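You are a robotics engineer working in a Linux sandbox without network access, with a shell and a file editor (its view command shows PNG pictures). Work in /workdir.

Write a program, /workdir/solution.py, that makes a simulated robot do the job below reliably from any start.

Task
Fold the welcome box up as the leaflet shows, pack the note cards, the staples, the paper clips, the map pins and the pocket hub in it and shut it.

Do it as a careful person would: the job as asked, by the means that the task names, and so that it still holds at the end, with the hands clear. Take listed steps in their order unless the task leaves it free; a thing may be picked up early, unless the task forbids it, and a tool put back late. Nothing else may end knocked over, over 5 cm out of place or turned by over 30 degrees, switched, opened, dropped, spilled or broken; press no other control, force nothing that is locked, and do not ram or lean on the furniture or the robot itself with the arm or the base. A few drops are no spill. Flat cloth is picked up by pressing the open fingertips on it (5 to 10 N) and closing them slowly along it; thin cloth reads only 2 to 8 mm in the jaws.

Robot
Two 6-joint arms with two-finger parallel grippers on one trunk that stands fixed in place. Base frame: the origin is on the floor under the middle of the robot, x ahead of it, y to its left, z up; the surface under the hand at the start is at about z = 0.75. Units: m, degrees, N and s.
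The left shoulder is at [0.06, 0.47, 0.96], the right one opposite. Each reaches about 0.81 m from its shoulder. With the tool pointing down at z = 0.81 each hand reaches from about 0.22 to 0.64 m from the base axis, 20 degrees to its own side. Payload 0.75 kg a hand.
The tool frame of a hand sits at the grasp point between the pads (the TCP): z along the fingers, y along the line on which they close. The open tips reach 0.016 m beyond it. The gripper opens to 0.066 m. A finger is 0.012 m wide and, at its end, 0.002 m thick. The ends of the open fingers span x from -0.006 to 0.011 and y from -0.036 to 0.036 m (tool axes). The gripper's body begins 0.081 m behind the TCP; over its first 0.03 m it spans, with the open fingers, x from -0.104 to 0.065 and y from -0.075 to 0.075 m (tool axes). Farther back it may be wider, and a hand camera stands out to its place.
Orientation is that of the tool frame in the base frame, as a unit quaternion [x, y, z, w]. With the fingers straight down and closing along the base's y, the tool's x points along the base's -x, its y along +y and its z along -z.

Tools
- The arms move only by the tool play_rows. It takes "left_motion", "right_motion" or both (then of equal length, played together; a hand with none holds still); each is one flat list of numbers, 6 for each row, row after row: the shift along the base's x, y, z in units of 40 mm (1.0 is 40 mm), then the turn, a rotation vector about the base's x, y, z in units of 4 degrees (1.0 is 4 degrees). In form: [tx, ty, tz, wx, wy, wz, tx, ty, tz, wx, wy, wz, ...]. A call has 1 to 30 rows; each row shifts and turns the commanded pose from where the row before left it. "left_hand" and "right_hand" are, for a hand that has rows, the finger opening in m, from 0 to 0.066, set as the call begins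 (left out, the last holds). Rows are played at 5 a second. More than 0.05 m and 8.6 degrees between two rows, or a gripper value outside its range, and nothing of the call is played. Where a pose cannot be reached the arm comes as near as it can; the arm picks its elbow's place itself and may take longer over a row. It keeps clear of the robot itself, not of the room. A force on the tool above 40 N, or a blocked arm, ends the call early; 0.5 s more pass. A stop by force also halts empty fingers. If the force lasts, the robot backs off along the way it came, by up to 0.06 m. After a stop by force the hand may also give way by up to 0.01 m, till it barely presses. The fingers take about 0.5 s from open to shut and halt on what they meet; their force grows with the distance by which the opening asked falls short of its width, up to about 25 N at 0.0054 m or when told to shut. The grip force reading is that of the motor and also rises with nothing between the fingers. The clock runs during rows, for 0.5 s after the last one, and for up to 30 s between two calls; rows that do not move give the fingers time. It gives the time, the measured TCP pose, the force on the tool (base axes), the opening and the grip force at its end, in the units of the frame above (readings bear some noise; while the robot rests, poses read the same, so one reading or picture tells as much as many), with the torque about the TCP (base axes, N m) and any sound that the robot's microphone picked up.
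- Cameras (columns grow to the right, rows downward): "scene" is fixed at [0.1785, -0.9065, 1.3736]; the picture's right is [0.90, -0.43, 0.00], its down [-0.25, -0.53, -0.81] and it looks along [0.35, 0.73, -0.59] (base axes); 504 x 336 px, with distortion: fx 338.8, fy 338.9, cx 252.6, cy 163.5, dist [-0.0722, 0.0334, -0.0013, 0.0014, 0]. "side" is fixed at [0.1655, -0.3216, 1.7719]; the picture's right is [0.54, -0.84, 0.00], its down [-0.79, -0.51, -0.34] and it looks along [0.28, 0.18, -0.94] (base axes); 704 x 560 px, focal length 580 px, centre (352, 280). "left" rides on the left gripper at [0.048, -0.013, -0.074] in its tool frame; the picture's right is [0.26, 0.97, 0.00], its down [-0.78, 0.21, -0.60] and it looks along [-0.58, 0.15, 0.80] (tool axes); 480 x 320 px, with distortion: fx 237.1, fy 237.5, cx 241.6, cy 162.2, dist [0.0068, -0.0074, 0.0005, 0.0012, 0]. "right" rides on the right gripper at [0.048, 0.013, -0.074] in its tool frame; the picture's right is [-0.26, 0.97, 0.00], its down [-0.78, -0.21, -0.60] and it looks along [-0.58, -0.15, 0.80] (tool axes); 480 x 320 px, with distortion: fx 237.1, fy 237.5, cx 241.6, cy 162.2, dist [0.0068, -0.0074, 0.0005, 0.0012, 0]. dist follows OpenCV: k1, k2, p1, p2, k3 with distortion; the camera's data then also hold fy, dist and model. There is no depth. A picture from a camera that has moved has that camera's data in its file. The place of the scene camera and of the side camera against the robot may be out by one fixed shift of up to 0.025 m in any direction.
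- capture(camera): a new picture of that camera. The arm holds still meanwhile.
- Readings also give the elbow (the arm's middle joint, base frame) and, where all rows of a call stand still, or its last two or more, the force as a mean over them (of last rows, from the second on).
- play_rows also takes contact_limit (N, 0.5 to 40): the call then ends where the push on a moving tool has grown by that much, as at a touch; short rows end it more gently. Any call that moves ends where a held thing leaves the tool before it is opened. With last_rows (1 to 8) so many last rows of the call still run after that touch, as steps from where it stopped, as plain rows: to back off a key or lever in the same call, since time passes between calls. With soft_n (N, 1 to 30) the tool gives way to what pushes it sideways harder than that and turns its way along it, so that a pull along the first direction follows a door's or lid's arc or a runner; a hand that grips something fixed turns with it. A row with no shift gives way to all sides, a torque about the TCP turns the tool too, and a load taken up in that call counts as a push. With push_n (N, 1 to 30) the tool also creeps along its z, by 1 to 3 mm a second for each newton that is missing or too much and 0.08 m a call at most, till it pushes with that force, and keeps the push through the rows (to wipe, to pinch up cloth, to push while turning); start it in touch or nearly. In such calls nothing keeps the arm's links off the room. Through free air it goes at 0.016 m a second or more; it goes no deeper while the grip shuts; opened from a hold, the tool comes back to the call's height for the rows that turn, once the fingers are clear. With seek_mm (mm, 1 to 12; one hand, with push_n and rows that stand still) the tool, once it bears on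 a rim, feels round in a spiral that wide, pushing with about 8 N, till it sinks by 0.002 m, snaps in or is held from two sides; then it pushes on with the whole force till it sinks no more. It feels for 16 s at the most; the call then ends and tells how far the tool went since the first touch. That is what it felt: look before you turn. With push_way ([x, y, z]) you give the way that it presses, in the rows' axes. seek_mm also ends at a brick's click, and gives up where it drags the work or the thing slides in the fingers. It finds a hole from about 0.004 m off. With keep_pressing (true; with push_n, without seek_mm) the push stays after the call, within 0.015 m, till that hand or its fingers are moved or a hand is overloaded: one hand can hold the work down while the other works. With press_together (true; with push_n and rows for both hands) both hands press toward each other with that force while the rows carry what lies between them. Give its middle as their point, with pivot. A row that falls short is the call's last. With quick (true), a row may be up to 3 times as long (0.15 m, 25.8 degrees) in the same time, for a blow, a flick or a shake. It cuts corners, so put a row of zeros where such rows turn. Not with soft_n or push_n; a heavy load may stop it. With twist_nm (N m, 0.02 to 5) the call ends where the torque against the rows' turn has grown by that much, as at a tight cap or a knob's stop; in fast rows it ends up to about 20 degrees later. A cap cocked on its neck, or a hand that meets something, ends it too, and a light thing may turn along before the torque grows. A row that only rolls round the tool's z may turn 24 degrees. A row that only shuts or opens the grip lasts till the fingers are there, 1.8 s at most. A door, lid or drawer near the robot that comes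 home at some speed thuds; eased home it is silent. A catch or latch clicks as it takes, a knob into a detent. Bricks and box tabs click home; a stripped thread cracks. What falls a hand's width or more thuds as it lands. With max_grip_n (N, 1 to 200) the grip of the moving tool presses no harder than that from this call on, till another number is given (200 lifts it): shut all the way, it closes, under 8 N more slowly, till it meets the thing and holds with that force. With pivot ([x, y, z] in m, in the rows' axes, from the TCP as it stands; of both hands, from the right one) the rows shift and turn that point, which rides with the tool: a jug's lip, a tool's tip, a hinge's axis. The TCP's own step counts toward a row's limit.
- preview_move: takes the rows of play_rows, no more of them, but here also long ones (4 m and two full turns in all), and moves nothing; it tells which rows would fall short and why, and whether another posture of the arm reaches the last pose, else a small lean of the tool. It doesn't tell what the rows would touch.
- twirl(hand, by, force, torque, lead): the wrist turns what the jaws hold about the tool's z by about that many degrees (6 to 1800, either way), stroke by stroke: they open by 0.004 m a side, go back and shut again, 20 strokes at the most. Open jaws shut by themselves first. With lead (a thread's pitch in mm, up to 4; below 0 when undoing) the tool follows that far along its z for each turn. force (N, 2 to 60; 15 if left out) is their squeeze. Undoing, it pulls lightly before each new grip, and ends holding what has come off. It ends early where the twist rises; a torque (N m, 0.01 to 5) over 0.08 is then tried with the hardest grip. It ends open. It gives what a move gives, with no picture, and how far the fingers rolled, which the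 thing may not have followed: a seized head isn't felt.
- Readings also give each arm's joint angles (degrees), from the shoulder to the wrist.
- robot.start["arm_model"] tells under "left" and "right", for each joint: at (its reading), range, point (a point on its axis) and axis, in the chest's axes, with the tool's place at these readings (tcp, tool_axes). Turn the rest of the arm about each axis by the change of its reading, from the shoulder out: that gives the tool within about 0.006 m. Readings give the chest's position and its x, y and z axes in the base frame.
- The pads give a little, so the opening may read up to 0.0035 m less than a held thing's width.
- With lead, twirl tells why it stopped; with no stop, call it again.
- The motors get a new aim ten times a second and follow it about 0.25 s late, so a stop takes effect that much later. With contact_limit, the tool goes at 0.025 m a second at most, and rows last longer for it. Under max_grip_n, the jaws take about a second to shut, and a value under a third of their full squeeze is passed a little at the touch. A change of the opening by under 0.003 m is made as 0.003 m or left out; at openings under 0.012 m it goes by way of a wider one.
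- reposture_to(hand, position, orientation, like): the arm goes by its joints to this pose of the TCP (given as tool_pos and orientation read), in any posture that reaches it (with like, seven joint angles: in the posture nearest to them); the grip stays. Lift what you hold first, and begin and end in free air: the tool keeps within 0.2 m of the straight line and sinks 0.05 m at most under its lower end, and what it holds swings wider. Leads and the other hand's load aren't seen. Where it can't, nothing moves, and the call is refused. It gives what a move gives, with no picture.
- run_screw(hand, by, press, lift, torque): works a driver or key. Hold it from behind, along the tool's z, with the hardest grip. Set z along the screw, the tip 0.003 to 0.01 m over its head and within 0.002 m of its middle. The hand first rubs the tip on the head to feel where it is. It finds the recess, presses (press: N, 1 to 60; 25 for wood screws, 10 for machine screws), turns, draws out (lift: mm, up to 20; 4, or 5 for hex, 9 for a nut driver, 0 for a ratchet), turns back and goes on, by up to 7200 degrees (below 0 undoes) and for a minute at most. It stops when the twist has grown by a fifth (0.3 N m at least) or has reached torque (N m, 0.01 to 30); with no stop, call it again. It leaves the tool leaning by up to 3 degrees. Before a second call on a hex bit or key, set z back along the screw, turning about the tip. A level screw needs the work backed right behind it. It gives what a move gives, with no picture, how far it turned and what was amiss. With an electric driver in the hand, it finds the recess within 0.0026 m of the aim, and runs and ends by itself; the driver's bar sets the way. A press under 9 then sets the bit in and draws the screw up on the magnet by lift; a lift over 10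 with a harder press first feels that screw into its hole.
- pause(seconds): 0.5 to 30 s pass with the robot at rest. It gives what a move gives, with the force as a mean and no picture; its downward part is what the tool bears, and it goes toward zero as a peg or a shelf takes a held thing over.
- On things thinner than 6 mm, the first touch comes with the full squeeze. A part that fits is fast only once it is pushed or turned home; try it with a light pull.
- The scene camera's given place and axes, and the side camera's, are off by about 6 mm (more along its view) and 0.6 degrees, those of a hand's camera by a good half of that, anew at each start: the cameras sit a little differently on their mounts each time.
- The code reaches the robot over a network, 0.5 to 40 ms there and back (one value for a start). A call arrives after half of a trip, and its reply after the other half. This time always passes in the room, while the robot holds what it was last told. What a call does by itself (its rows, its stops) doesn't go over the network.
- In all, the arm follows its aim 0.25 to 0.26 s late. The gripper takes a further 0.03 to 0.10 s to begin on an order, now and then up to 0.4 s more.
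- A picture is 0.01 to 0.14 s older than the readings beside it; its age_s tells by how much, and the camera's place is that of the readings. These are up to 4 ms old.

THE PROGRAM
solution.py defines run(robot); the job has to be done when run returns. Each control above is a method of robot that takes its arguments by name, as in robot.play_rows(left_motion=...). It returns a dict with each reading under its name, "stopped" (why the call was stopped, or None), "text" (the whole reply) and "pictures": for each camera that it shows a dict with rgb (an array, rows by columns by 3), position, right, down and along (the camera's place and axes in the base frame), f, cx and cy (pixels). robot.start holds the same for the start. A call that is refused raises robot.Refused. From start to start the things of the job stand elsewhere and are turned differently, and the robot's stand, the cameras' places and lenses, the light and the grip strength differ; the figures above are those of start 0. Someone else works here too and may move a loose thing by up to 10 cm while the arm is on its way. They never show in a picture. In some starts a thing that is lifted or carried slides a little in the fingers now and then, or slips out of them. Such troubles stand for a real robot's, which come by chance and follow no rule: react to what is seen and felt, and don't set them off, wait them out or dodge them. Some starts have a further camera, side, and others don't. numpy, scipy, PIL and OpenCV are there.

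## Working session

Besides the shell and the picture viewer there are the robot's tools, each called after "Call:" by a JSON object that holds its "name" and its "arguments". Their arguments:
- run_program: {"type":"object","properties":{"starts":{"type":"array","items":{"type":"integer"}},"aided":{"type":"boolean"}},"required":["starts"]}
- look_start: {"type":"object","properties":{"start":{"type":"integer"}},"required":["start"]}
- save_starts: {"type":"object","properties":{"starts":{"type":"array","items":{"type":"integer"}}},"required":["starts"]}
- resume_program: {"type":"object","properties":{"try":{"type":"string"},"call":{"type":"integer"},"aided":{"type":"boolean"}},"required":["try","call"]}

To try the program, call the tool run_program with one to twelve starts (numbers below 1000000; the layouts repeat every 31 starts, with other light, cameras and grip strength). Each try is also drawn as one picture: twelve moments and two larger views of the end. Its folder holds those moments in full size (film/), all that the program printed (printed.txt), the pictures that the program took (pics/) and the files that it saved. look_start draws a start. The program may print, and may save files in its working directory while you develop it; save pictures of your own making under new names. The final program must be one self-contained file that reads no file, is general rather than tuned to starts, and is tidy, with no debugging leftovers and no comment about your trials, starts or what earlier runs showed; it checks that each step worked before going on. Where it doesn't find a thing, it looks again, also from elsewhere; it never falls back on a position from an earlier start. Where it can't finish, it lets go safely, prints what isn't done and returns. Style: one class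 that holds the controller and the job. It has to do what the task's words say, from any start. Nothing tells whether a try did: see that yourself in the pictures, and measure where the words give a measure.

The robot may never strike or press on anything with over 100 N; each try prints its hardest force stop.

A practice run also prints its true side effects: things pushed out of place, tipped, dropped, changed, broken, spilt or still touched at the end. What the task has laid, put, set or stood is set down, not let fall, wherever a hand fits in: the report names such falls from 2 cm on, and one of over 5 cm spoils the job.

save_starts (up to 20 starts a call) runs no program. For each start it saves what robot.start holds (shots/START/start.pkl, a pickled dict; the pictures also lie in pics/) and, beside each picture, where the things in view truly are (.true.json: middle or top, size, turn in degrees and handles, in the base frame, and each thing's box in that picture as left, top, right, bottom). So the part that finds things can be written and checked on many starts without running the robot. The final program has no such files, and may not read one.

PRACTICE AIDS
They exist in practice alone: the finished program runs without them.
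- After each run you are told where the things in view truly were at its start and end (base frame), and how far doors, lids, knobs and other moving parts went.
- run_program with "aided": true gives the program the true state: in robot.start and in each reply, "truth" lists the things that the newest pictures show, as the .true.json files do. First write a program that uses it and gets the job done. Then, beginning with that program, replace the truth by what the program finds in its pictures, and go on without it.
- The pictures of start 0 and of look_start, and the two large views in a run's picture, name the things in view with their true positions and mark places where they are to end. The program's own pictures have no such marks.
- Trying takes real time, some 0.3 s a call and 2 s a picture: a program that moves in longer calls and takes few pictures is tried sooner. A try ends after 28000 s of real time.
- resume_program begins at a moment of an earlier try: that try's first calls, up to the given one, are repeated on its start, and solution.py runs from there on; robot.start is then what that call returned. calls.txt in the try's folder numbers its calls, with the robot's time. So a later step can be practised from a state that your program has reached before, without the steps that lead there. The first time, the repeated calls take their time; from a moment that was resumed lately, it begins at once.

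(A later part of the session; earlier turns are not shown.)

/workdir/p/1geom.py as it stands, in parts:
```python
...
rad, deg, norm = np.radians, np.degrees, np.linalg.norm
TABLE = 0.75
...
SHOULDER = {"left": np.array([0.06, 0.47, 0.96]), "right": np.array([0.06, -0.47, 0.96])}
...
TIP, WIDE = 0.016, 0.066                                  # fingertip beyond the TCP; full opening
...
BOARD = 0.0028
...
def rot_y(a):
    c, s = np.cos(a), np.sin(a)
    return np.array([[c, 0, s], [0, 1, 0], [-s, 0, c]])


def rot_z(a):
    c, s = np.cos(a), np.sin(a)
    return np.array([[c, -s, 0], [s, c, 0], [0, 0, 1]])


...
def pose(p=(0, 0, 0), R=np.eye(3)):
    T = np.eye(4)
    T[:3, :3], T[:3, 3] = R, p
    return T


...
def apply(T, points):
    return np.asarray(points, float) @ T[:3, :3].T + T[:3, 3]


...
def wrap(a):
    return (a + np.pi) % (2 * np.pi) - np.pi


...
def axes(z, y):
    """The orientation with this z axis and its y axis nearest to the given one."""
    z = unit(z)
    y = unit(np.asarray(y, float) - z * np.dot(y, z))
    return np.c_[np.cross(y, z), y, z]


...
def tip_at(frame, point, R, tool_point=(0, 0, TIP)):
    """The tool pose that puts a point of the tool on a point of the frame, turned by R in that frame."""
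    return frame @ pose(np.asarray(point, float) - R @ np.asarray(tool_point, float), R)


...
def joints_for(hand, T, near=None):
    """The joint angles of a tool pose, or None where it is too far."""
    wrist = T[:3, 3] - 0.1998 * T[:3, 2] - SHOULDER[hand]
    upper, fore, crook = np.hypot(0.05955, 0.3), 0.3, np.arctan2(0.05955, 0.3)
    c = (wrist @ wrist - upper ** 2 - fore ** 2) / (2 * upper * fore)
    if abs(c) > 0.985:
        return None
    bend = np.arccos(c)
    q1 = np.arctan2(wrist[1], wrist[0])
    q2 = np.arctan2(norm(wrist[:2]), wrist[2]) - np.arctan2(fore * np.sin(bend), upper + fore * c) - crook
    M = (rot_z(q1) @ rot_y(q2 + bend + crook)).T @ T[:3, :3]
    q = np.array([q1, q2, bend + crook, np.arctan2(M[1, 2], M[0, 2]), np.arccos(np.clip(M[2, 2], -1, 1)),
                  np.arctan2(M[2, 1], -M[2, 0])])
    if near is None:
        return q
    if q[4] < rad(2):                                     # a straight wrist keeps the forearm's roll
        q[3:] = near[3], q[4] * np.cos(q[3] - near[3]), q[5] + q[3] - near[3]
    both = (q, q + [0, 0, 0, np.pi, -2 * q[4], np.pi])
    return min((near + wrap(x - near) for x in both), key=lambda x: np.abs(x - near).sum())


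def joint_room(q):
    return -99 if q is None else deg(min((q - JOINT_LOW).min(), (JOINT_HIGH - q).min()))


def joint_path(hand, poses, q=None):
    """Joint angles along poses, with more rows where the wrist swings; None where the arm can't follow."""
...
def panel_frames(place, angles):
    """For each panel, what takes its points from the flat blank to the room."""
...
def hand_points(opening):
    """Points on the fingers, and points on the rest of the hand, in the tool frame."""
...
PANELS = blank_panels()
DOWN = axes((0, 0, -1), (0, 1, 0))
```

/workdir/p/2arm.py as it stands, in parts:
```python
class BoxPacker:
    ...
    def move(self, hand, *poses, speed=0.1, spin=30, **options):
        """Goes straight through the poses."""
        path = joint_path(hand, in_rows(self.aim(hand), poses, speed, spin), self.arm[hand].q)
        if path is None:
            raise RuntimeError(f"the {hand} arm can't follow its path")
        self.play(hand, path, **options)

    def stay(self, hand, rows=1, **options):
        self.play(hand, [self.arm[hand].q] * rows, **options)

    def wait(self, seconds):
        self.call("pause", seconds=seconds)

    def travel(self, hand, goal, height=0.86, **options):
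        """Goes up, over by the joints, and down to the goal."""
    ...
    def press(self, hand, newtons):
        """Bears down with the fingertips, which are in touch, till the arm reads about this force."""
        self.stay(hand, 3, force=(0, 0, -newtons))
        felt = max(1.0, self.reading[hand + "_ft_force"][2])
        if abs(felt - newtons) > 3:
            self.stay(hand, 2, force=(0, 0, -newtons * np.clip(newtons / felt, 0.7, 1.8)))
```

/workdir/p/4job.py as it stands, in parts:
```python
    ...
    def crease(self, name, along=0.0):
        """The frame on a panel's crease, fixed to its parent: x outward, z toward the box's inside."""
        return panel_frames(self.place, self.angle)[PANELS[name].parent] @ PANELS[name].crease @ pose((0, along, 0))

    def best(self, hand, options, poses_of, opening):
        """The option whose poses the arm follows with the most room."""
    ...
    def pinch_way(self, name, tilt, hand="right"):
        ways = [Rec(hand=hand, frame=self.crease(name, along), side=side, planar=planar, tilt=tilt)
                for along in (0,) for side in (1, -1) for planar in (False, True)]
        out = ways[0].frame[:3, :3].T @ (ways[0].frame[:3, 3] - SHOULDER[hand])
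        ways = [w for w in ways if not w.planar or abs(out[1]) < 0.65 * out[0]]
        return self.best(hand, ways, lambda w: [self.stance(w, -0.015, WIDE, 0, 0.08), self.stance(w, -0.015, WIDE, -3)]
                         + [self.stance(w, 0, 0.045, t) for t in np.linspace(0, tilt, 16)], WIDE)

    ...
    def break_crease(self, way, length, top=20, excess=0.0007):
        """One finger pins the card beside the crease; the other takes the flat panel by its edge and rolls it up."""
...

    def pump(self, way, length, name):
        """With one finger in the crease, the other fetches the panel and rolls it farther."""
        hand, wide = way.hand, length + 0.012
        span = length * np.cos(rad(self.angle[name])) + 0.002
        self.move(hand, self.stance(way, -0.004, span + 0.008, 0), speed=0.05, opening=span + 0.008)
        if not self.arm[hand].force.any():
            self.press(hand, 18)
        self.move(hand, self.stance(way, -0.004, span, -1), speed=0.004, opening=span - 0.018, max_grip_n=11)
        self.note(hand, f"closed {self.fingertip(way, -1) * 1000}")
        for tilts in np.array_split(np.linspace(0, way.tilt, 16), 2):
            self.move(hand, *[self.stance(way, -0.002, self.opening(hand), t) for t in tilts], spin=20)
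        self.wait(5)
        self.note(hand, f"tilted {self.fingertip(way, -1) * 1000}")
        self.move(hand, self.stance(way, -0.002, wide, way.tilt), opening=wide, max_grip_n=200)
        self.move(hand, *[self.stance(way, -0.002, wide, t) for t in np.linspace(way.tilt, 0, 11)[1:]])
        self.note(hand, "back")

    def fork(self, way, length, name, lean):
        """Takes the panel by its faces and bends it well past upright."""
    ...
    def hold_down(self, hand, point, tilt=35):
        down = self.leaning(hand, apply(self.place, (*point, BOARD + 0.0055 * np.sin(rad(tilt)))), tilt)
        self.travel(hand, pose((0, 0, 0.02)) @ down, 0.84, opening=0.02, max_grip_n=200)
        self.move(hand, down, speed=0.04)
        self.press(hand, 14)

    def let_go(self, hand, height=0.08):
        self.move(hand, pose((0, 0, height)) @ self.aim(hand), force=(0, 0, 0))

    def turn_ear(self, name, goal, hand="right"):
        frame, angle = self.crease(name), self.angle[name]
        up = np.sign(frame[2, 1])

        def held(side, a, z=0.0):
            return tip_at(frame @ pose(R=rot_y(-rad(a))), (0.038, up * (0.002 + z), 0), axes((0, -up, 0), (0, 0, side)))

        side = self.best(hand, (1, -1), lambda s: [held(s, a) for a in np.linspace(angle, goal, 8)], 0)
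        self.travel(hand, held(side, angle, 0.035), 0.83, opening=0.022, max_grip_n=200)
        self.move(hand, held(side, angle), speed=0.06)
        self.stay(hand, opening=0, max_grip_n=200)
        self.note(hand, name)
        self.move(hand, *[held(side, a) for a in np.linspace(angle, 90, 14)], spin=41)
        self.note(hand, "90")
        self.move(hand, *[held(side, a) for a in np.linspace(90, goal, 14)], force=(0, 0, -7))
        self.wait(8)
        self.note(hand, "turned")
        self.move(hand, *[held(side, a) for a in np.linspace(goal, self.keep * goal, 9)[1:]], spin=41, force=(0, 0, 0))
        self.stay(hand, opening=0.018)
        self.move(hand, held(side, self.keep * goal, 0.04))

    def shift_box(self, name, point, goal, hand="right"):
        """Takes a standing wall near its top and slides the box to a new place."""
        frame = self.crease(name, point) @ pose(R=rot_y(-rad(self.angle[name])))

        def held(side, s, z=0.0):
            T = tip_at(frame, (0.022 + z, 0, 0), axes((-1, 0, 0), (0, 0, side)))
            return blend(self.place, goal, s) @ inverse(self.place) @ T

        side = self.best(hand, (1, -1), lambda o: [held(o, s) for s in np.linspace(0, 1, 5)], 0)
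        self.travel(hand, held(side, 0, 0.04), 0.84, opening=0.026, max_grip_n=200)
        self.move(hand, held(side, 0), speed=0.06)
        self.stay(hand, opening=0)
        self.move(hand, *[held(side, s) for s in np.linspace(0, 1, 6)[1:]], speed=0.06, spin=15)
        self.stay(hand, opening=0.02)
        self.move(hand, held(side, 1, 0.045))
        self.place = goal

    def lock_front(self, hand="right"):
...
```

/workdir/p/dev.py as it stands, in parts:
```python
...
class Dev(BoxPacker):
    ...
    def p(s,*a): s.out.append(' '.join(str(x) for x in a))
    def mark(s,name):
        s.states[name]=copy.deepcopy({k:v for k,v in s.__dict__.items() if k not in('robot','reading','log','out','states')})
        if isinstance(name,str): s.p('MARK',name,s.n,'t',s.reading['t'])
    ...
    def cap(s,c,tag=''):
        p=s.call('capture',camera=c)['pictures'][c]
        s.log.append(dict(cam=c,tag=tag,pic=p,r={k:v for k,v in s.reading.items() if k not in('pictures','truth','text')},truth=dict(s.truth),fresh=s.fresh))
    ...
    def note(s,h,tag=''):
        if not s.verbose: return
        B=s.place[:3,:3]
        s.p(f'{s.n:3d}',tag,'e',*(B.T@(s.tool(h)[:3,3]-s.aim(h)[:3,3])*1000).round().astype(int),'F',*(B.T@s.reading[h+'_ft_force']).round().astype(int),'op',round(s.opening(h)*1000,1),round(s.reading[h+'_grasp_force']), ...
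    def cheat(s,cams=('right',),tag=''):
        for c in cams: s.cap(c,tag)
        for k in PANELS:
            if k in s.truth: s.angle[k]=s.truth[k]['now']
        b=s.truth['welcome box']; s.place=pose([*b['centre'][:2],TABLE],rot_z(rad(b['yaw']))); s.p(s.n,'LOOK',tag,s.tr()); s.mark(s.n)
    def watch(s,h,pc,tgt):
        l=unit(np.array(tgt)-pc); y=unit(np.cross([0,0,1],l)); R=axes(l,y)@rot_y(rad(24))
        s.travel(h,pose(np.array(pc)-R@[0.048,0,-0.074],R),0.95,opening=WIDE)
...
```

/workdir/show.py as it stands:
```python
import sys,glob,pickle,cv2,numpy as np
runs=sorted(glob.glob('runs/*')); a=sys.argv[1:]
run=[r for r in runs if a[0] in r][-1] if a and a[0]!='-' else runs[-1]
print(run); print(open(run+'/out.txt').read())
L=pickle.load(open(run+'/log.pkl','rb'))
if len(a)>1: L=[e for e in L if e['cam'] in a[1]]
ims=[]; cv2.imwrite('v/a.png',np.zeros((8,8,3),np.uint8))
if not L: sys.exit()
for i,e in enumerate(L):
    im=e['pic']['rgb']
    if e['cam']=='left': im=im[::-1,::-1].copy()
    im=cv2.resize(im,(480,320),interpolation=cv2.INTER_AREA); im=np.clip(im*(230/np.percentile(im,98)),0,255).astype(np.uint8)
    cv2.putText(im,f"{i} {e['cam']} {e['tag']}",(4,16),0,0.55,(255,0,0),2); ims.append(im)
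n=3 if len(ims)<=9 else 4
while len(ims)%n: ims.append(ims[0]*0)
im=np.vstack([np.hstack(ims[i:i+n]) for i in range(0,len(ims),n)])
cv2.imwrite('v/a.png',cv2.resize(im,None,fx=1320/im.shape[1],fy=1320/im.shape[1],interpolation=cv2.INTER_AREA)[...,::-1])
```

```bash
cd /workdir && python3 - <<'E'
s=open('p/4job.py').read()
a=s.index('    def turn_ear('); b=s.index('    def shift_box(')
s=s[:a]+'''    def turn_ear(self, name, goal, hand="right"):
        """One finger pins the card in front of the ear; the other hooks the ear and pushes it round."""
        sx, sy = np.sign(PANELS[name].crease[:2, 3])
        pivot = (sx * (0.1015 - 0.058), sy * (0.0782 + 0.045), BOARD / 2)

        def stance(side, bearing, opening, z=0.0):
            out = np.arctan2(sy * np.cos(rad(bearing)), -sx * np.sin(rad(bearing)))
            return self.stance(Rec(frame=self.place @ pose(pivot, rot_z(out)), side=side, planar=False), 0, opening, 7, z)

        side = self.best(hand, (1, -1), lambda s: [stance(s, b, WIDE) for b in (268, 235, 205)], 0)
        self.travel(hand, stance(side, 268, WIDE, 0.06) @ pose((0, side * 0.02, 0)), 0.83, opening=WIDE, max_grip_n=200)
        self.move(hand, stance(side, 268, WIDE, 0.008) @ pose((0, side * 0.02, 0)), stance(side, 268, WIDE, 0.008), speed=0.06)
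        self.move(hand, stance(side, 268, WIDE), speed=0.03)
        self.press(hand, 12)
        self.note(hand, name)
        self.move(hand, *[stance(side, b, w) for b, w in ((268, WIDE), (256, 0.048), (240, 0.04), (205, 0.04))], spin=15,
                  opening=0.04, max_grip_n=20)
        self.note(hand, "hooked")
        for w in goal:
            self.move(hand, stance(side, 205, w), opening=w)
            self.note(hand, f"push {w}")
        self.wait(8)
        self.note(hand, "turned"); self.cap('right')
        self.move(hand, stance(side, 205, 0.03), opening=0.03, speed=0.007)
        self.move(hand, stance(side, 205, 0.03, 0.06), force=(0, 0, 0))

'''+s[b:]
open('p/4job.py','w').write(s)
E
cat > p/x.py <<'E'
STATE=('027_start29','left side')
def job(d):
    d.shift_box('right side',0,pose((0.40,-0.30,TABLE),rot_z(rad(178)))); d.cheat()
    for name in ('left back ear','right back ear','right front ear','left front ear'):
        d.cap('side'); d.turn_ear(name,(.048,.055,.062)); d.cheat(('right',))
    d.watch('left',np.array([0.25,0.04,0.9]),np.array([0.40,-0.2,0.77])); d.cheat(('left',))
E
./mk
```

```text
(no output)
```

Call:
{"name": "resume_program", "arguments": {"try": "027_start29", "call": 162, "aided": true}}

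```text
start 29: the program ran to its end; ended at 401 s after 28 calls; force stops 1, the hardest at 44 N; side effects: kit box back is still touched; kit box right back ear is still touched; picture: runs/034_start29/film.png
truly, at the start (base frame, m): welcome box middle [0.407, -0.18, 0.751], turned 160.0 degrees; note cards middle [0.367, 0.118, 0.763], turned 119.0 degrees; welcome box inside top [0.406, -0.181, 0.753], turned 160.0 degrees; staples middle [0.456, 0.13, 0.762], turned -156.0 degrees; paper clips middle [0.426, 0.189, 0.764], turned -151.0 degrees; map pins middle [0.545, 0.169, 0.764], turned -158.0 degrees; pocket hub middle [0.514, 0.229, 0.762], turned -152.0 degrees; welcome box right front ear middle [0.326, -0.036, 0.751], turned to -0.0 degrees (shut 90.0, open 0.0); welcome box right side middle [0.289, -0.137, 0.751], turned to 0.0 degrees (shut 90.0, open 0.0); welcome box right back ear middle [0.253, -0.235, 0.751], turned to 0.0 degrees (shut 90.0, open 0.0); welcome box front wall middle [0.443, -0.08, 0.751], turned to -0.0 degrees (shut 90.0, open 0.0); goods tray middle [0.455, 0.161, 0.754], turned 116.0 degrees; welcome box wall top middle [0.452, -0.055, 0.751], turned to -0.0 degrees (shut 90.0, open 0.0); welcome box inner wall middle [0.462, -0.029, 0.751], turned to -0.0 degrees (shut 90.0, open 0.0); welcome box back wall middle [0.37, -0.279, 0.751], turned to -0.0 degrees (shut 90.0, open 0.0); welcome box right lid wing middle [0.226, -0.337, 0.751], turned to 0.0 degrees (shut 90.0, open 0.0)
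truly, at the end (base frame, m): welcome box middle [0.324, -0.316, 0.753], turned -169.0 degrees; note cards middle [0.367, 0.118, 0.763], turned 119.0 degrees; welcome box inside top [0.324, -0.317, 0.754], turned -169.0 degrees; staples middle [0.456, 0.13, 0.762], turned -156.0 degrees; paper clips middle [0.426, 0.189, 0.764], turned -151.0 degrees; map pins middle [0.545, 0.169, 0.764], turned -158.0 degrees; pocket hub middle [0.514, 0.229, 0.762], turned -152.0 degrees; welcome box right back ear middle [0.263, -0.43, 0.776], turned to 33.8 degrees (shut 90.0, open 0.0); welcome box back wall middle [0.345, -0.419, 0.753], turned to -4.5 degrees (shut 90.0, open 0.0); welcome box right lid wing middle [0.252, -0.544, 0.752], turned to 0.7 degrees (shut 90.0, open 0.0); welcome box lid middle [0.365, -0.518, 0.751], turned to 3.5 degrees (shut 90.0, open 0.0); welcome box right side middle [0.228, -0.335, 0.777], turned to 99.5 degrees (shut 90.0, open 0.0); welcome box left back ear middle [0.438, -0.398, 0.779], turned to 15.4 degrees (shut 90.0, open 0.0); welcome box lid flap middle [0.379, -0.588, 0.771], turned to 102.6 degrees (shut 90.0, open 0.0); welcome box left lid wing middle [0.479, -0.498, 0.752], turned to 0.4 degrees (shut 90.0, open 0.0); welcome box left side middle [0.425, -0.295, 0.777], turned to 86.8 degrees (shut 90.0, open 0.0)
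truly, parts that move: welcome box right front ear turns from 90 (shut) to 0 (open) degrees: -0 at the start, -12.6 to -0 on the way, -12.6 at the end; welcome box right side turns from 90 (shut) to 0 (open) degrees: 0 at the start, 0 to 99.5 on the way, 99.5 at the end; welcome box right back ear turns from 90 (shut) to 0 (open) degrees: 0 at the start, -12.9 to 33.8 on the way, 33.8 at the end; welcome box front wall turns from 90 (shut) to 0 (open) degrees: -0 at the start, -0 to 0.2 on the way, 0.2 at the end; welcome box wall top turns from 90 (shut) to 0 (open) degrees: -0 at the start, -0 to -0 on the way, -0 at the end; welcome box inner wall turns from 90 (shut) to 0 (open) degrees: -0 at the start, -0 to -0 on the way, 0 at the end; welcome box back wall turns from 90 (shut) to 0 (open) degrees: -0 at the start, -5.7 to -0 on the way, -4.5 at the end; welcome box right lid wing turns from 90 (shut) to 0 (open) degrees: 0 at the start, 0 to 0.7 on the way, 0.7 at the end
```

```bash
cd /workdir && python3 show.py - left,right
```

```text
runs/034_start29
169 LOOK  box 0.399 -0.3 178  rfe=-13 rs=87 rbe=-13 ls=87
174 left back ear e -1 2 1 F -1 1 12 op 65.6 0 box 0.399 -0.3 178  lbe=-4 lf=103
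175 hooked e -3 5 1 F -1 0 7 op 40.1 0 box 0.342 -0.31 -165 tilt1 bw=-6 ls=101 lbe=33 l=4
176 push 0.048 e -2 7 0 F 1 2 11 op 47.9 0 box 0.34 -0.311 -165 tilt1 bw=-4 lbe=30
177 push 0.055 e -1 7 0 F 2 4 12 op 55.1 0 box 0.339 -0.312 -165 tilt1 bw=-3 ls=99 lbe=26 l=2
178 push 0.062 e -1 8 1 F 2 3 13 op 62.2 0 box 0.339 -0.312 -165  bw=-1 lbe=19
179 turned e -1 8 1 F 2 3 13 op 62.2 0 box 0.339 -0.312 -165 
183 LOOK  box 0.321 -0.316 -167  ls=87 lbe=16 l=1
189 right back ear e 0 2 0 F 8 2 28 op 64.6 0 box 0.321 -0.316 -167  rbe=-5 bw=0
190 STOP stopped in row 12 (right hand): the force on the tool passed its limit at 44 N (the readings are from after the stop); the commanded pose is now the measured one
190 NOTE stopped in row 12 (right hand) : the force on the tool passed its limit at 44 N (the readings are from after the stop); the commanded pose is now the measured one
(256, 0.048), (240, 0.04), (205, 0.04))], spin=15,
    ~~~~~~~~~^^^^^^^^^^^^^^^^^^^^^^^^^^^^^^^^^^^^^^^^^^^^^^^^^^^^^^^^^^^^^^^^^^^^^^^^^^^^^^^^^^^^^^^^^^^^^^^^^^^^^^^^
              opening=0.04, max_grip_n=20)
              ^^^^^^^^^^^^^^^^^^^^^^^^^^^^
  File "solution.py", line 317, in move
    self.play(hand, path, **options)
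    ~~~~~~~~~^^^^^^^^^^^^^^^^^^^^^^^
  File "solution.py", line 310, in play
    raise RuntimeError(f"the {hand} arm stopped: {reply['stopped'] or 'a row fell short'}")
RuntimeError: the right arm stopped: stopped in row 12 (right hand): the force on the tool passed its limit at 44 N (the readings are from after the stop); the commanded pose is now the measured one

real 61 calls 190
```

View /workdir/v/a.png

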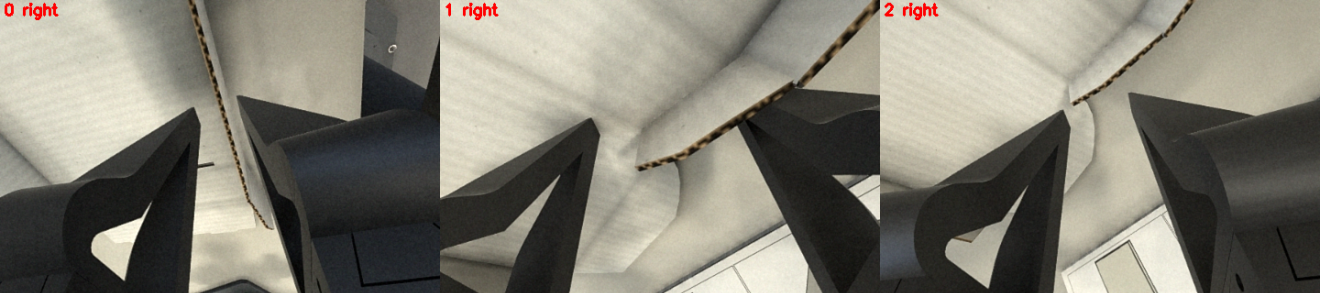

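```bash
cd /workdir
python3 - <<'E'
s=open('p/4job.py').read()
a=s.index('    def turn_ear('); b=s.index('    def shift_box(')
s=s[:a]+'''    def turn_ear(self, name, goal, hand="right"):
        frame, angle = self.crease(name), self.angle[name]
        up = np.sign(frame[2, 1])

        def held(side, a, z=0.0):
            return tip_at(frame @ pose(R=rot_y(-rad(a))), (0.038, up * (0.002 + z), 0), axes((0, -up, 0), (0, 0, side)))

        side = up if "front" in name else self.best(hand, (1, -1), lambda s: [held(s, a) for a in np.linspace(angle, goal, 8)], 0)
        self.travel(hand, held(side, angle, 0.035), 0.83, opening=0.022, max_grip_n=200)
        self.move(hand, held(side, angle), speed=0.06)
        self.stay(hand, opening=0, max_grip_n=200)
        self.move(hand, *[held(side, a, 0.002) for a in np.linspace(angle, goal, 22)], spin=41)
        self.wait(8)
        self.note(hand, "turned")
        self.move(hand, *[held(side, a, 0.002) for a in np.linspace(goal, self.keep * goal, 9)[1:]], spin=41)
        self.stay(hand, opening=0.018)
        self.move(hand, held(side, self.keep * goal, 0.04))

'''+s[b:]
open('p/4job.py','w').write(s)
E
cat > p/x.py <<'E'
STATE=('027_start29','left side')
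def job(d):
    d.shift_box('right side',0,pose((0.39,-0.255,TABLE),rot_z(rad(180)))); d.cheat()
    d.hold_down('left',(0.08,-0.17),45)
    for name in ('right back ear','left back ear','left front ear'):
        d.cap('side'); d.turn_ear(name,150); d.cheat(('right',))
    d.let_go('left',0.04)
    d.travel('right',pose((0.33,-0.3,0.9),DOWN))
    d.hold_down('left',(-0.07,-0.17),55)
    d.turn_ear('right front ear',150); d.cheat(('right',))
    d.travel('right',pose((0.33,-0.3,0.9),DOWN))
    d.let_go('left',0.04)
    d.watch('left',np.array([0.23,0.06,0.92]),np.array([0.39,-0.17,0.77])); d.cheat(('left',)); d.mark('ears')
    name='inner wall'; L=.0471
    def tot(): d.angle['wall top']=d.truth[name]['now']+d.truth['wall top']['now']; return d.angle['wall top']
    d.shift_box('right side',0,pose((0.38,-0.32,TABLE),rot_z(rad(175)))); d.cheat(('left',))
    way=d.pinch_way('wall top',50); L=.054; d.p(name,way.side,way.planar)
    ok=d.break_crease(way,L,36); d.cap('left'); d.p(ok)
    for i in range(3):
        if tot()<40: d.pump(way,L,'wall top')
    way.tilt=55
    tot(); d.fork(way,L,'wall top',12); d.cheat(('left','right')); d.mark('top')
E
./mk
```

```text
(no output)
```

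Call:
{"name": "resume_program", "arguments": {"try": "027_start29", "call": 162, "aided": true}}

```text
start 29: the program ran to its end; ended at 466 s after 52 calls; force stops 0; side effects: kit box inner is still touched; kit box right front ear is still touched; picture: runs/035_start29/film.png
truly, at the start (base frame, m): welcome box middle [0.407, -0.18, 0.751], turned 160.0 degrees; note cards middle [0.367, 0.118, 0.763], turned 119.0 degrees; welcome box inside top [0.406, -0.181, 0.753], turned 160.0 degrees; staples middle [0.456, 0.13, 0.762], turned -156.0 degrees; paper clips middle [0.426, 0.189, 0.764], turned -151.0 degrees; map pins middle [0.545, 0.169, 0.764], turned -158.0 degrees; pocket hub middle [0.514, 0.229, 0.762], turned -152.0 degrees; welcome box right front ear middle [0.326, -0.036, 0.751], turned to -0.0 degrees (shut 90.0, open 0.0); welcome box right side middle [0.289, -0.137, 0.751], turned to 0.0 degrees (shut 90.0, open 0.0); welcome box right back ear middle [0.253, -0.235, 0.751], turned to 0.0 degrees (shut 90.0, open 0.0); welcome box front wall middle [0.443, -0.08, 0.751], turned to -0.0 degrees (shut 90.0, open 0.0); goods tray middle [0.455, 0.161, 0.754], turned 116.0 degrees; welcome box wall top middle [0.452, -0.055, 0.751], turned to -0.0 degrees (shut 90.0, open 0.0); welcome box inner wall middle [0.462, -0.029, 0.751], turned to -0.0 degrees (shut 90.0, open 0.0); welcome box back wall middle [0.37, -0.279, 0.751], turned to -0.0 degrees (shut 90.0, open 0.0); welcome box right lid wing middle [0.226, -0.337, 0.751], turned to 0.0 degrees (shut 90.0, open 0.0)
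truly, at the end (base frame, m): welcome box middle [0.383, -0.253, 0.752], turned 178.0 degrees; note cards middle [0.367, 0.118, 0.763], turned 119.0 degrees; welcome box inside top [0.383, -0.255, 0.753], turned 178.0 degrees; staples middle [0.456, 0.13, 0.762], turned -156.0 degrees; paper clips middle [0.426, 0.189, 0.764], turned -151.0 degrees; map pins middle [0.545, 0.169, 0.764], turned -158.0 degrees; pocket hub middle [0.514, 0.229, 0.762], turned -152.0 degrees; welcome box right front ear middle [0.277, -0.144, 0.776], turned to -13.1 degrees (shut 90.0, open 0.0); welcome box inner wall middle [0.387, -0.093, 0.751], turned to 0.3 degrees (shut 90.0, open 0.0); welcome box wall top middle [0.387, -0.12, 0.752], turned to 0.4 degrees (shut 90.0, open 0.0); welcome box left front ear middle [0.459, -0.177, 0.778], turned to 88.6 degrees (shut 90.0, open 0.0); welcome box front wall middle [0.386, -0.148, 0.752], turned to -0.8 degrees (shut 90.0, open 0.0); welcome box right side middle [0.28, -0.251, 0.776], turned to 87.1 degrees (shut 90.0, open 0.0); welcome box left side middle [0.486, -0.256, 0.776], turned to 85.8 degrees (shut 90.0, open 0.0); welcome box right back ear middle [0.305, -0.33, 0.777], turned to 88.8 degrees (shut 90.0, open 0.0); goods tray middle [0.455, 0.161, 0.754], turned 116.0 degrees
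truly, parts that move: welcome box right front ear turns from 90 (shut) to 0 (open) degrees: -0 at the start, -13.1 to -0 on the way, -13.1 at the end; welcome box right side turns from 90 (shut) to 0 (open) degrees: 0 at the start, 0 to 87.7 on the way, 87.1 at the end; welcome box right back ear turns from 90 (shut) to 0 (open) degrees: 0 at the start, -13.3 to 149.9 on the way, 88.8 at the end; welcome box front wall turns from 90 (shut) to 0 (open) degrees: -0 at the start, -1.8 to 0.2 on the way, -0.8 at the end; welcome box wall top turns from 90 (shut) to 0 (open) degrees: -0 at the start, -0.1 to 0.5 on the way, 0.4 at the end; welcome box inner wall turns from 90 (shut) to 0 (open) degrees: -0 at the start, -0 to 1.1 on the way, 0.3 at the end; welcome box back wall turns from 90 (shut) to 0 (open) degrees: -0 at the start, -0.8 to 0.2 on the way, 0.2 at the end; welcome box right lid wing turns from 90 (shut) to 0 (open) degrees: 0 at the start, 0 to 0.7 on the way, 0.7 at the end
```

```bash
cd /workdir && python3 show.py - left,right
```

```text
runs/035_start29
169 LOOK  box 0.39 -0.255 180  rfe=-13 rs=87 rbe=-13 ls=87
181 turned e 0 0 -3 F -3 -3 -4 op 1.7 33 box 0.39 -0.257 180  rbe=150
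185 LOOK  box 0.389 -0.257 179  rbe=89
191 turned e 3 -1 -3 F 3 1 0 op 1.7 33 box 0.387 -0.258 179  lbe=149 lfe=-10
195 LOOK  box 0.389 -0.257 179  lbe=88
201 turned e 2 0 -3 F 4 2 1 op 1.7 33 box 0.386 -0.259 178  fw=-2 ls=86 lfe=150
205 LOOK  box 0.385 -0.259 178  lfe=89
Traceback (most recent call last):
  File "solution.py", line 632, in run
    try: job(d)
         ~~~^^^
  File "solution.py", line 645, in job
    d.turn_ear('right front ear',150); d.cheat(('right',))
    ~~~~~~~~~~^^^^^^^^^^^^^^^^^^^^^^^
  File "solution.py", line 530, in turn_ear
    self.move(hand, *[held(side, a, 0.002) for a in np.linspace(angle, goal, 22)], spin=41)
    ~~~~~~~~~^^^^^^^^^^^^^^^^^^^^^^^^^^^^^^^^^^^^^^^^^^^^^^^^^^^^^^^^^^^^^^^^^^^^^^^^^^^^^^
  File "solution.py", line 316, in move
    raise RuntimeError(f"the {hand} arm can't follow its path")
RuntimeError: the right arm can't follow its path

real 127 calls 214
```

```bash
cd /workdir && sed -i 's/side = up if "front" in name else self.best/side = self.best/' p/4job.py && cat > t7.py <<'E'
exec(open('p/1geom.py').read())
from scipy.spatial.distance import cdist
place=pose((0.385,-0.259,TABLE),rot_z(rad(178)))
ang={k:0 for k in PANELS}; ang['right side']=ang['left side']=88
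F=panel_frames(place,ang)
P=np.vstack(hand_points(0.01))
for name in ('right front ear','left front ear'):
  frame=F[PANELS[name].parent]@PANELS[name].crease; up=np.sign(frame[2,1])
  for side in (1,-1):
    Ts=[tip_at(frame @ pose(R=rot_y(-rad(a))), (0.038, up * (0.002 + z), 0), axes((0, -up, 0), (0, 0, side))) for z in (0,) for a in np.linspace(-13,150,20)]
    ok=joint_path('right',Ts) is not None
    R=np.vstack([apply(T,P) for T in Ts])
    for pt in [(-0.085,-0.175),(0.085,-0.175)]:
      out=[]
      for tilt in (45,55,62):
       for roll in (0,90,180):
        p=apply(place,(*pt,BOARD+.005)); o=p-SHOULDER['left']
        T=tip_at(pose(),p,rot_z(np.arctan2(o[1],o[0]))@rot_y(-rad(tilt))@DOWN@rot_z(rad(roll)))
        out.append(f"{tilt}/{roll}:{cdist(R,apply(T,P)).min()*1000:.0f}{'' if joint_room(joints_for('left',T))>3 else 'x'}")
      print(name,side,ok,pt,*out)
E
python3 t7.py
```

```text
right front ear 1 False (-0.085, -0.175) 45/0:51 45/90:5 45/180:50x 55/0:59x 55/90:18x 55/180:57x 62/0:68x 62/90:29x 62/180:65x
right front ear 1 False (0.085, -0.175) 45/0:7x 45/90:12x 45/180:7x 55/0:12x 55/90:25x 55/180:18x 62/0:20x 62/90:38x 62/180:32x
right front ear -1 True (-0.085, -0.175) 45/0:19 45/90:8 45/180:17x 55/0:27x 55/90:13x 55/180:30x 62/0:24x 62/90:24x 62/180:36x
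right front ear -1 True (0.085, -0.175) 45/0:7x 45/90:8x 45/180:11x 55/0:7x 55/90:5x 55/180:10x 62/0:6x 62/90:16x 62/180:12x
left front ear 1 False (-0.085, -0.175) 45/0:7 45/90:6 45/180:4x 55/0:5x 55/90:9x 55/180:6x 62/0:7x 62/90:25x 62/180:20x
left front ear 1 False (0.085, -0.175) 45/0:31x 45/90:69x 45/180:64x 55/0:51x 55/90:86x 55/180:82x 62/0:68x 62/90:98x 62/180:95x
left front ear -1 True (-0.085, -0.175) 45/0:3 45/90:15 45/180:7x 55/0:12x 55/90:33x 55/180:26x 62/0:26x 62/90:45x 62/180:39x
left front ear -1 True (0.085, -0.175) 45/0:92x 45/90:115x 45/180:112x 55/0:114x 55/90:131x 55/180:129x 62/0:129x 62/90:140x 62/180:141x
```

```bash
cd /workdir
python3 - <<'E'
s=open('p/4job.py').read()
s=s.replace('def turn_ear(self, name, goal, hand="right"):','def turn_ear(self, name, goal, hand="right", lean=0):').replace('axes((0, -up, 0), (0, 0, side)))','axes((np.tan(rad(lean)), -up, 0), (0, 0, side)))')
open('p/4job.py','w').write(s)
s=open('p/1geom.py').read()
s=s.replace('''    if near is None:
        return q
''','''    if near is None:
        return q if abs(q[3]) < rad(110) else wrap(q + [0, 0, 0, np.pi, -2 * q[4], np.pi])
''')
open('p/1geom.py','w').write(s)
s=open('p/x.py').read()
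a=s.index("    d.shift_box('right side',0,pose((0.39"); b=s.index("    d.let_go('left',0.04)")
s=(s[:a]+s[b:]).replace("('027_start29','left side')","('035_start29',205)").replace("d.turn_ear('right front ear',150)","d.turn_ear('right front ear',150,lean=20)")
open('p/x.py','w').write(s)
E
./mk
```

```text
(no output)
```

Call:
{"name": "resume_program", "arguments": {"try": "035_start29", "call": 205, "aided": true}}

```text
start 29: the program ran to its end; ended at 600 s after 68 calls; force stops 0; side effects: none; picture: runs/036_start29/film.png
truly, at the start (base frame, m): welcome box middle [0.407, -0.18, 0.751], turned 160.0 degrees; note cards middle [0.367, 0.118, 0.763], turned 119.0 degrees; welcome box inside top [0.406, -0.181, 0.753], turned 160.0 degrees; staples middle [0.456, 0.13, 0.762], turned -156.0 degrees; paper clips middle [0.426, 0.189, 0.764], turned -151.0 degrees; map pins middle [0.545, 0.169, 0.764], turned -158.0 degrees; pocket hub middle [0.514, 0.229, 0.762], turned -152.0 degrees; welcome box right front ear middle [0.326, -0.036, 0.751], turned to -0.0 degrees (shut 90.0, open 0.0); welcome box right side middle [0.289, -0.137, 0.751], turned to 0.0 degrees (shut 90.0, open 0.0); welcome box right back ear middle [0.253, -0.235, 0.751], turned to 0.0 degrees (shut 90.0, open 0.0); welcome box front wall middle [0.443, -0.08, 0.751], turned to -0.0 degrees (shut 90.0, open 0.0); goods tray middle [0.455, 0.161, 0.754], turned 116.0 degrees; welcome box wall top middle [0.452, -0.055, 0.751], turned to -0.0 degrees (shut 90.0, open 0.0); welcome box inner wall middle [0.462, -0.029, 0.751], turned to -0.0 degrees (shut 90.0, open 0.0); welcome box back wall middle [0.37, -0.279, 0.751], turned to -0.0 degrees (shut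 90.0, open 0.0); welcome box right lid wing middle [0.226, -0.337, 0.751], turned to 0.0 degrees (shut 90.0, open 0.0)
truly, at the end (base frame, m): welcome box middle [0.374, -0.323, 0.752], turned 176.0 degrees; note cards middle [0.367, 0.118, 0.763], turned 119.0 degrees; welcome box inside top [0.374, -0.325, 0.753], turned 176.0 degrees; staples middle [0.456, 0.13, 0.762], turned -156.0 degrees; paper clips middle [0.426, 0.189, 0.764], turned -151.0 degrees; map pins middle [0.545, 0.169, 0.764], turned -158.0 degrees; pocket hub middle [0.514, 0.229, 0.762], turned -152.0 degrees; welcome box inner wall middle [0.385, -0.184, 0.777], turned to 63.3 degrees (shut 90.0, open 0.0); welcome box wall top middle [0.384, -0.191, 0.753], turned to 16.8 degrees (shut 90.0, open 0.0); welcome box front wall middle [0.382, -0.218, 0.752], turned to 0.6 degrees (shut 90.0, open 0.0); welcome box left front ear middle [0.454, -0.25, 0.778], turned to 88.1 degrees (shut 90.0, open 0.0); welcome box right front ear middle [0.304, -0.234, 0.779], turned to 78.3 degrees (shut 90.0, open 0.0); welcome box left side middle [0.477, -0.331, 0.776], turned to 85.7 degrees (shut 90.0, open 0.0); welcome box right side middle [0.27, -0.316, 0.775], turned to 81.8 degrees (shut 90.0, open 0.0); welcome box left back ear middle [0.445, -0.408, 0.777], turned to 87.8 degrees (shut 90.0, open 0.0); welcome box right back ear middle [0.291, -0.396, 0.779], turned to 88.4 degrees (shut 90.0, open 0.0)
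truly, parts that move: welcome box right front ear turns from 90 (shut) to 0 (open) degrees: -0 at the start, -12.9 to 133.2 on the way, 78.3 at the end; welcome box right side turns from 90 (shut) to 0 (open) degrees: 0 at the start, 0 to 87.7 on the way, 81.8 at the end; welcome box right back ear turns from 90 (shut) to 0 (open) degrees: 0 at the start, -13.3 to 149.9 on the way, 88.4 at the end; welcome box front wall turns from 90 (shut) to 0 (open) degrees: -0 at the start, -1.8 to 4.6 on the way, 0.6 at the end; welcome box wall top turns from 90 (shut) to 0 (open) degrees: -0 at the start, -0.1 to 34 on the way, 16.8 at the end; welcome box inner wall turns from 90 (shut) to 0 (open) degrees: -0 at the start, -1.1 to 108.4 on the way, 63.3 at the end; welcome box back wall turns from 90 (shut) to 0 (open) degrees: -0 at the start, -1.5 to 0.2 on the way, -0 at the end; welcome box right lid wing turns from 90 (shut) to 0 (open) degrees: 0 at the start, 0 to 0.7 on the way, 0.7 at the end
```

```bash
cd /workdir && python3 show.py - left,right
```

```text
runs/036_start29
217 turned e 7 -11 0 F 2 -2 0 op 3.7 33 box 0.372 -0.267 172 tilt1 rfe=133 rs=77 fw=0 bw=-2
221 LOOK  box 0.379 -0.269 174  rfe=79 rs=82
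225 LOOK  box 0.379 -0.269 174  bw=0
MARK ears 225 t 496.9
232 LOOK  box 0.38 -0.316 176 
inner wall 1 False
243 broken e 1 1 0 F -2 -2 31 op 55.8 8 box 0.38 -0.317 176  wt=31 iw=14
True
250 closed [-4.5272  1.2019  1.3571] e 1 1 0 F -1 -1 16 op 53.4 10 box 0.379 -0.32 176  wt=12 iw=-1
253 tilted [-1.856   0.6085  3.0848] e 1 0 1 F -1 -1 18 op 47.6 9 box 0.379 -0.32 176  wt=33 iw=32
255 back e 1 -1 0 F 1 0 13 op 65.6 0 box 0.379 -0.32 176  wt=13 iw=14
257 closed [0.2637 0.2841 1.4024] e 1 -1 0 F 0 -4 11 op 44.9 9 box 0.379 -0.318 176 
260 tilted [2.656  0.4691 6.1694] e 1 -2 2 F -1 -2 17 op 35.4 10 box 0.378 -0.319 176  wt=23 iw=60
262 back e 1 -3 1 F 0 0 15 op 65.6 0 box 0.378 -0.32 176  fw=-2 wt=10 iw=30
265 closed e 1 0 -2 F -2 -5 -2 op 2.0 17 box 0.376 -0.319 176 tilt2 fw=4 wt=23 iw=47
266 forked e 0 0 -2 F -2 -3 -3 op 2.0 32 box 0.376 -0.32 176 tilt2
268 bent e 1 1 -2 F -1 -2 3 op 1.7 33 box 0.375 -0.337 176  wt=31 iw=108
269 back e 2 1 -3 F 3 4 0 op 1.7 33 box 0.373 -0.323 176 tilt2 fw=3 wt=17 iw=64
273 LOOK  box 0.374 -0.323 176  fw=1
MARK top 273 t 600.2
real 213 calls 273
```

```bash
cd /workdir
python3 - <<'E'
s=open('p/4job.py').read()
s=s.replace('def pump(self, way, length, name):','def pump(self, way, length, name, least=0):').replace('opening=span - 0.018, max_grip_n=11','opening=max(least, span - 0.018), max_grip_n=11')
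open('p/4job.py','w').write(s)
E
cat > p/x.py <<'E'
STATE=('036_start29',273)
def job(d):
    name='inner wall'
    def tot(): d.angle['wall top']=d.truth[name]['now']+d.truth['wall top']['now']; return d.angle['wall top']
    tot(); d.roll('wall top',.054,168); d.cheat(('left','right'))
    way=d.pinch_way('front wall',50); L=.052
    d.travel('right',d.stance(way,-0.004,0.064,0,0.07),0.85,opening=0.064)
    for i in range(3):
        d.angle['front wall']=d.truth['front wall']['now']; way.tilt=min(50,80-d.angle['front wall'])
        a=rad(86-way.tilt); d.pump(way,L,'front wall',.05*(np.cos(a)-.1*np.sin(a))-.0015); d.cap('left')
    d.move('right',d.stance(way,-0.02,0.064,0,0.04),d.stance(way,-0.028,0.064,0,0.1),force=(0,0,0),speed=0.05); d.cheat(('left','right'))
    d.lock_front(); d.cheat(('left','right'))
E
./mk
```

```text
(no output)
```

Call:
{"name": "resume_program", "arguments": {"try": "036_start29", "call": 273, "aided": true}}

```text
start 29: the program ran to its end; ended at 695 s after 51 calls; force stops 1, the hardest at 47 N; side effects: kit box inner is still touched; picture: runs/037_start29/film.png
truly, at the start (base frame, m): welcome box middle [0.407, -0.18, 0.751], turned 160.0 degrees; note cards middle [0.367, 0.118, 0.763], turned 119.0 degrees; welcome box inside top [0.406, -0.181, 0.753], turned 160.0 degrees; staples middle [0.456, 0.13, 0.762], turned -156.0 degrees; paper clips middle [0.426, 0.189, 0.764], turned -151.0 degrees; map pins middle [0.545, 0.169, 0.764], turned -158.0 degrees; pocket hub middle [0.514, 0.229, 0.762], turned -152.0 degrees; welcome box right front ear middle [0.326, -0.036, 0.751], turned to -0.0 degrees (shut 90.0, open 0.0); welcome box right side middle [0.289, -0.137, 0.751], turned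 to 0.0 degrees (shut 90.0, open 0.0); welcome box right back ear middle [0.253, -0.235, 0.751], turned to 0.0 degrees (shut 90.0, open 0.0); welcome box front wall middle [0.443, -0.08, 0.751], turned to -0.0 degrees (shut 90.0, open 0.0); goods tray middle [0.455, 0.161, 0.754], turned 116.0 degrees; welcome box wall top middle [0.452, -0.055, 0.751], turned to -0.0 degrees (shut 90.0, open 0.0); welcome box inner wall middle [0.462, -0.029, 0.751], turned to -0.0 degrees (shut 90.0, open 0.0); welcome box back wall middle [0.37, -0.279, 0.751], turned to -0.0 degrees (shut 90.0, open 0.0); welcome box right lid wing middle [0.226, -0.337, 0.751], turned to 0.0 degrees (shut 90.0, open 0.0)
truly, at the end (base frame, m): welcome box middle [0.377, -0.325, 0.751], turned 176.0 degrees; note cards middle [0.367, 0.118, 0.763], turned 119.0 degrees; welcome box inside top [0.377, -0.326, 0.753], turned 176.0 degrees; staples middle [0.456, 0.13, 0.762], turned -156.0 degrees; paper clips middle [0.426, 0.189, 0.764], turned -151.0 degrees; map pins middle [0.545, 0.169, 0.764], turned -158.0 degrees; pocket hub middle [0.514, 0.229, 0.762], turned -152.0 degrees; welcome box inner wall middle [0.382, -0.242, 0.799], turned to 102.9 degrees (shut 90.0, open 0.0); welcome box wall top middle [0.384, -0.219, 0.797], turned to 18.5 degrees (shut 90.0, open 0.0); welcome box front wall middle [0.383, -0.231, 0.773], turned to 60.9 degrees (shut 90.0, open 0.0); welcome box right front ear middle [0.31, -0.241, 0.775], turned to 88.1 degrees (shut 90.0, open 0.0); welcome box left side middle [0.478, -0.331, 0.776], turned to 90.3 degrees (shut 90.0, open 0.0); welcome box right side middle [0.276, -0.318, 0.776], turned to 90.2 degrees (shut 90.0, open 0.0); welcome box left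 back ear middle [0.446, -0.408, 0.775], turned to 87.6 degrees (shut 90.0, open 0.0); welcome box right back ear middle [0.298, -0.399, 0.775], turned to 88.2 degrees (shut 90.0, open 0.0); welcome box back wall middle [0.37, -0.43, 0.752], turned to 0.0 degrees (shut 90.0, open 0.0)
truly, parts that move: welcome box right front ear turns from 90 (shut) to 0 (open) degrees: -0 at the start, -12.9 to 133.2 on the way, 88.1 at the end; welcome box right side turns from 90 (shut) to 0 (open) degrees: 0 at the start, 0 to 90.2 on the way, 90.2 at the end; welcome box right back ear turns from 90 (shut) to 0 (open) degrees: 0 at the start, 0 to 88.8 on the way, 88.2 at the end; welcome box front wall turns from 90 (shut) to 0 (open) degrees: -0 at the start, -1.6 to 90.5 on the way, 60.9 at the end; welcome box wall top turns from 90 (shut) to 0 (open) degrees: -0 at the start, -0 to 34 on the way, 18.5 at the end; welcome box inner wall turns from 90 (shut) to 0 (open) degrees: -0 at the start, -1.1 to 140.5 on the way, 102.9 at the end; welcome box back wall turns from 90 (shut) to 0 (open) degrees: -0 at the start, -1.5 to 0.2 on the way, 0 at the end; welcome box right lid wing turns from 90 (shut) to 0 (open) degrees: 0 at the start, 0 to 0 on the way, 0 at the end
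```

```bash
cd /workdir && python3 show.py - left
```

```text
runs/037_start29
276 touch e 0 1 -2 F 0 -1 2 op 19.7 0 box 0.374 -0.323 176 
278 pressed e 1 1 -4 F -2 -4 8 op 19.7 0 box 0.374 -0.324 176  wt=15 iw=71
279 roll e 1 3 -4 F -2 0 7 op 19.7 0 box 0.374 -0.324 176  wt=17 iw=97
281 rolled e 1 1 -3 F -1 -1 4 op 20.1 0 box 0.374 -0.324 176  rfe=82 wt=27 iw=140
282 rolled 168 e 1 1 -3 F 0 -1 3 op 20.1 0 box 0.374 -0.324 176 
285 LOOK  box 0.374 -0.325 176  rfe=79 wt=17 iw=84
289 closed [-5.2985  0.3793  1.6846] e 1 -2 0 F -1 -4 13 op 60.5 9 box 0.374 -0.325 176 
292 tilted [-1.2071  0.2289  3.6007] e 0 -1 2 F -1 -1 20 op 51.3 9 box 0.374 -0.327 176  rfe=84 fw=47 wt=25 iw=89
294 back e 0 -1 0 F 1 0 14 op 64.3 0 box 0.373 -0.328 176  rfe=79 fw=22 wt=16 iw=84
297 closed [0.4746 0.4158 1.7709] e 1 -2 1 F -1 -3 12 op 45.9 9 box 0.373 -0.326 176  fw=25
300 tilted [-1.2755 -0.3118  3.3459] e 0 0 1 F 1 1 20 op 43.9 9 box 0.373 -0.326 176  rfe=87 rs=80 fw=77 wt=17
302 back e -1 0 0 F 0 0 15 op 63.6 0 box 0.373 -0.326 175  rfe=79 fw=42
305 closed [ 2.4364 -0.5798  1.7145] e 0 -1 0 F -2 -3 12 op 29.2 5 box 0.373 -0.323 176  fw=51 iw=77
306 STOP stopped in row 7 (right hand): the held thing left the tool; the commanded pose is now the measured one
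306 NOTE stopped in row 7 (right hand) : the held thing left the tool; the commanded pose is now the measured one
309 tilted [-1.9483  0.6347  2.8168] e 1 0 1 F 1 0 8 op 28.2 1 box 0.373 -0.325 177  rfe=92 fw=90 iw=72 lfe=90
311 back e 1 1 0 F 2 2 4 op 64.3 0 box 0.373 -0.327 177  rfe=79 fw=51 lfe=89
315 LOOK  box 0.373 -0.327 177 
318 lock 185 e -4 -4 7 F 0 -1 4 op 52.4 0 box 0.373 -0.33 177  rfe=88 rs=86 fw=58 iw=97
320 lock 205 e -5 -5 13 F 1 0 19 op 52.4 0 box 0.373 -0.33 177  rs=90 fw=61 wt=19 iw=102 ls=90
322 lock 228 e -5 -5 25 F 9 5 35 op 53.0 2 box 0.374 -0.33 177 
324 STOP stopped in row 1 (right hand): the force on the tool passed its limit at 47 N (the readings are from after the stop); the commanded pose is now the measured one
324 NOTE stopped in row 1 (right hand) : the force on the tool passed its limit at 47 N (the readings are from after the stop); the commanded pose is now the measured one
 job
    d.lock_front(); d.cheat(('left','right'))
    ~~~~~~~~~~~~^^
  File "solution.py", line 570, in lock_front
    self.stay(hand, 3, opening=0, max_grip_n=24)
    ~~~~~~~~~^^^^^^^^^^^^^^^^^^^^^^^^^^^^^^^^^^^
  File "solution.py", line 320, in stay
    self.play(hand, [self.arm[hand].q] * rows, **options)
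    ~~~~~~~~~^^^^^^^^^^^^^^^^^^^^^^^^^^^^^^^^^^^^^^^^^^^^
  File "solution.py", line 310, in play
    raise RuntimeError(f"the {hand} arm stopped: {reply['stopped'] or 'a row fell short'}")
RuntimeError: the right arm stopped: stopped in row 1 (right hand): the force on the tool passed its limit at 47 N (the readings are from after the stop); the commanded pose is now the measured one

real 126 calls 324
```

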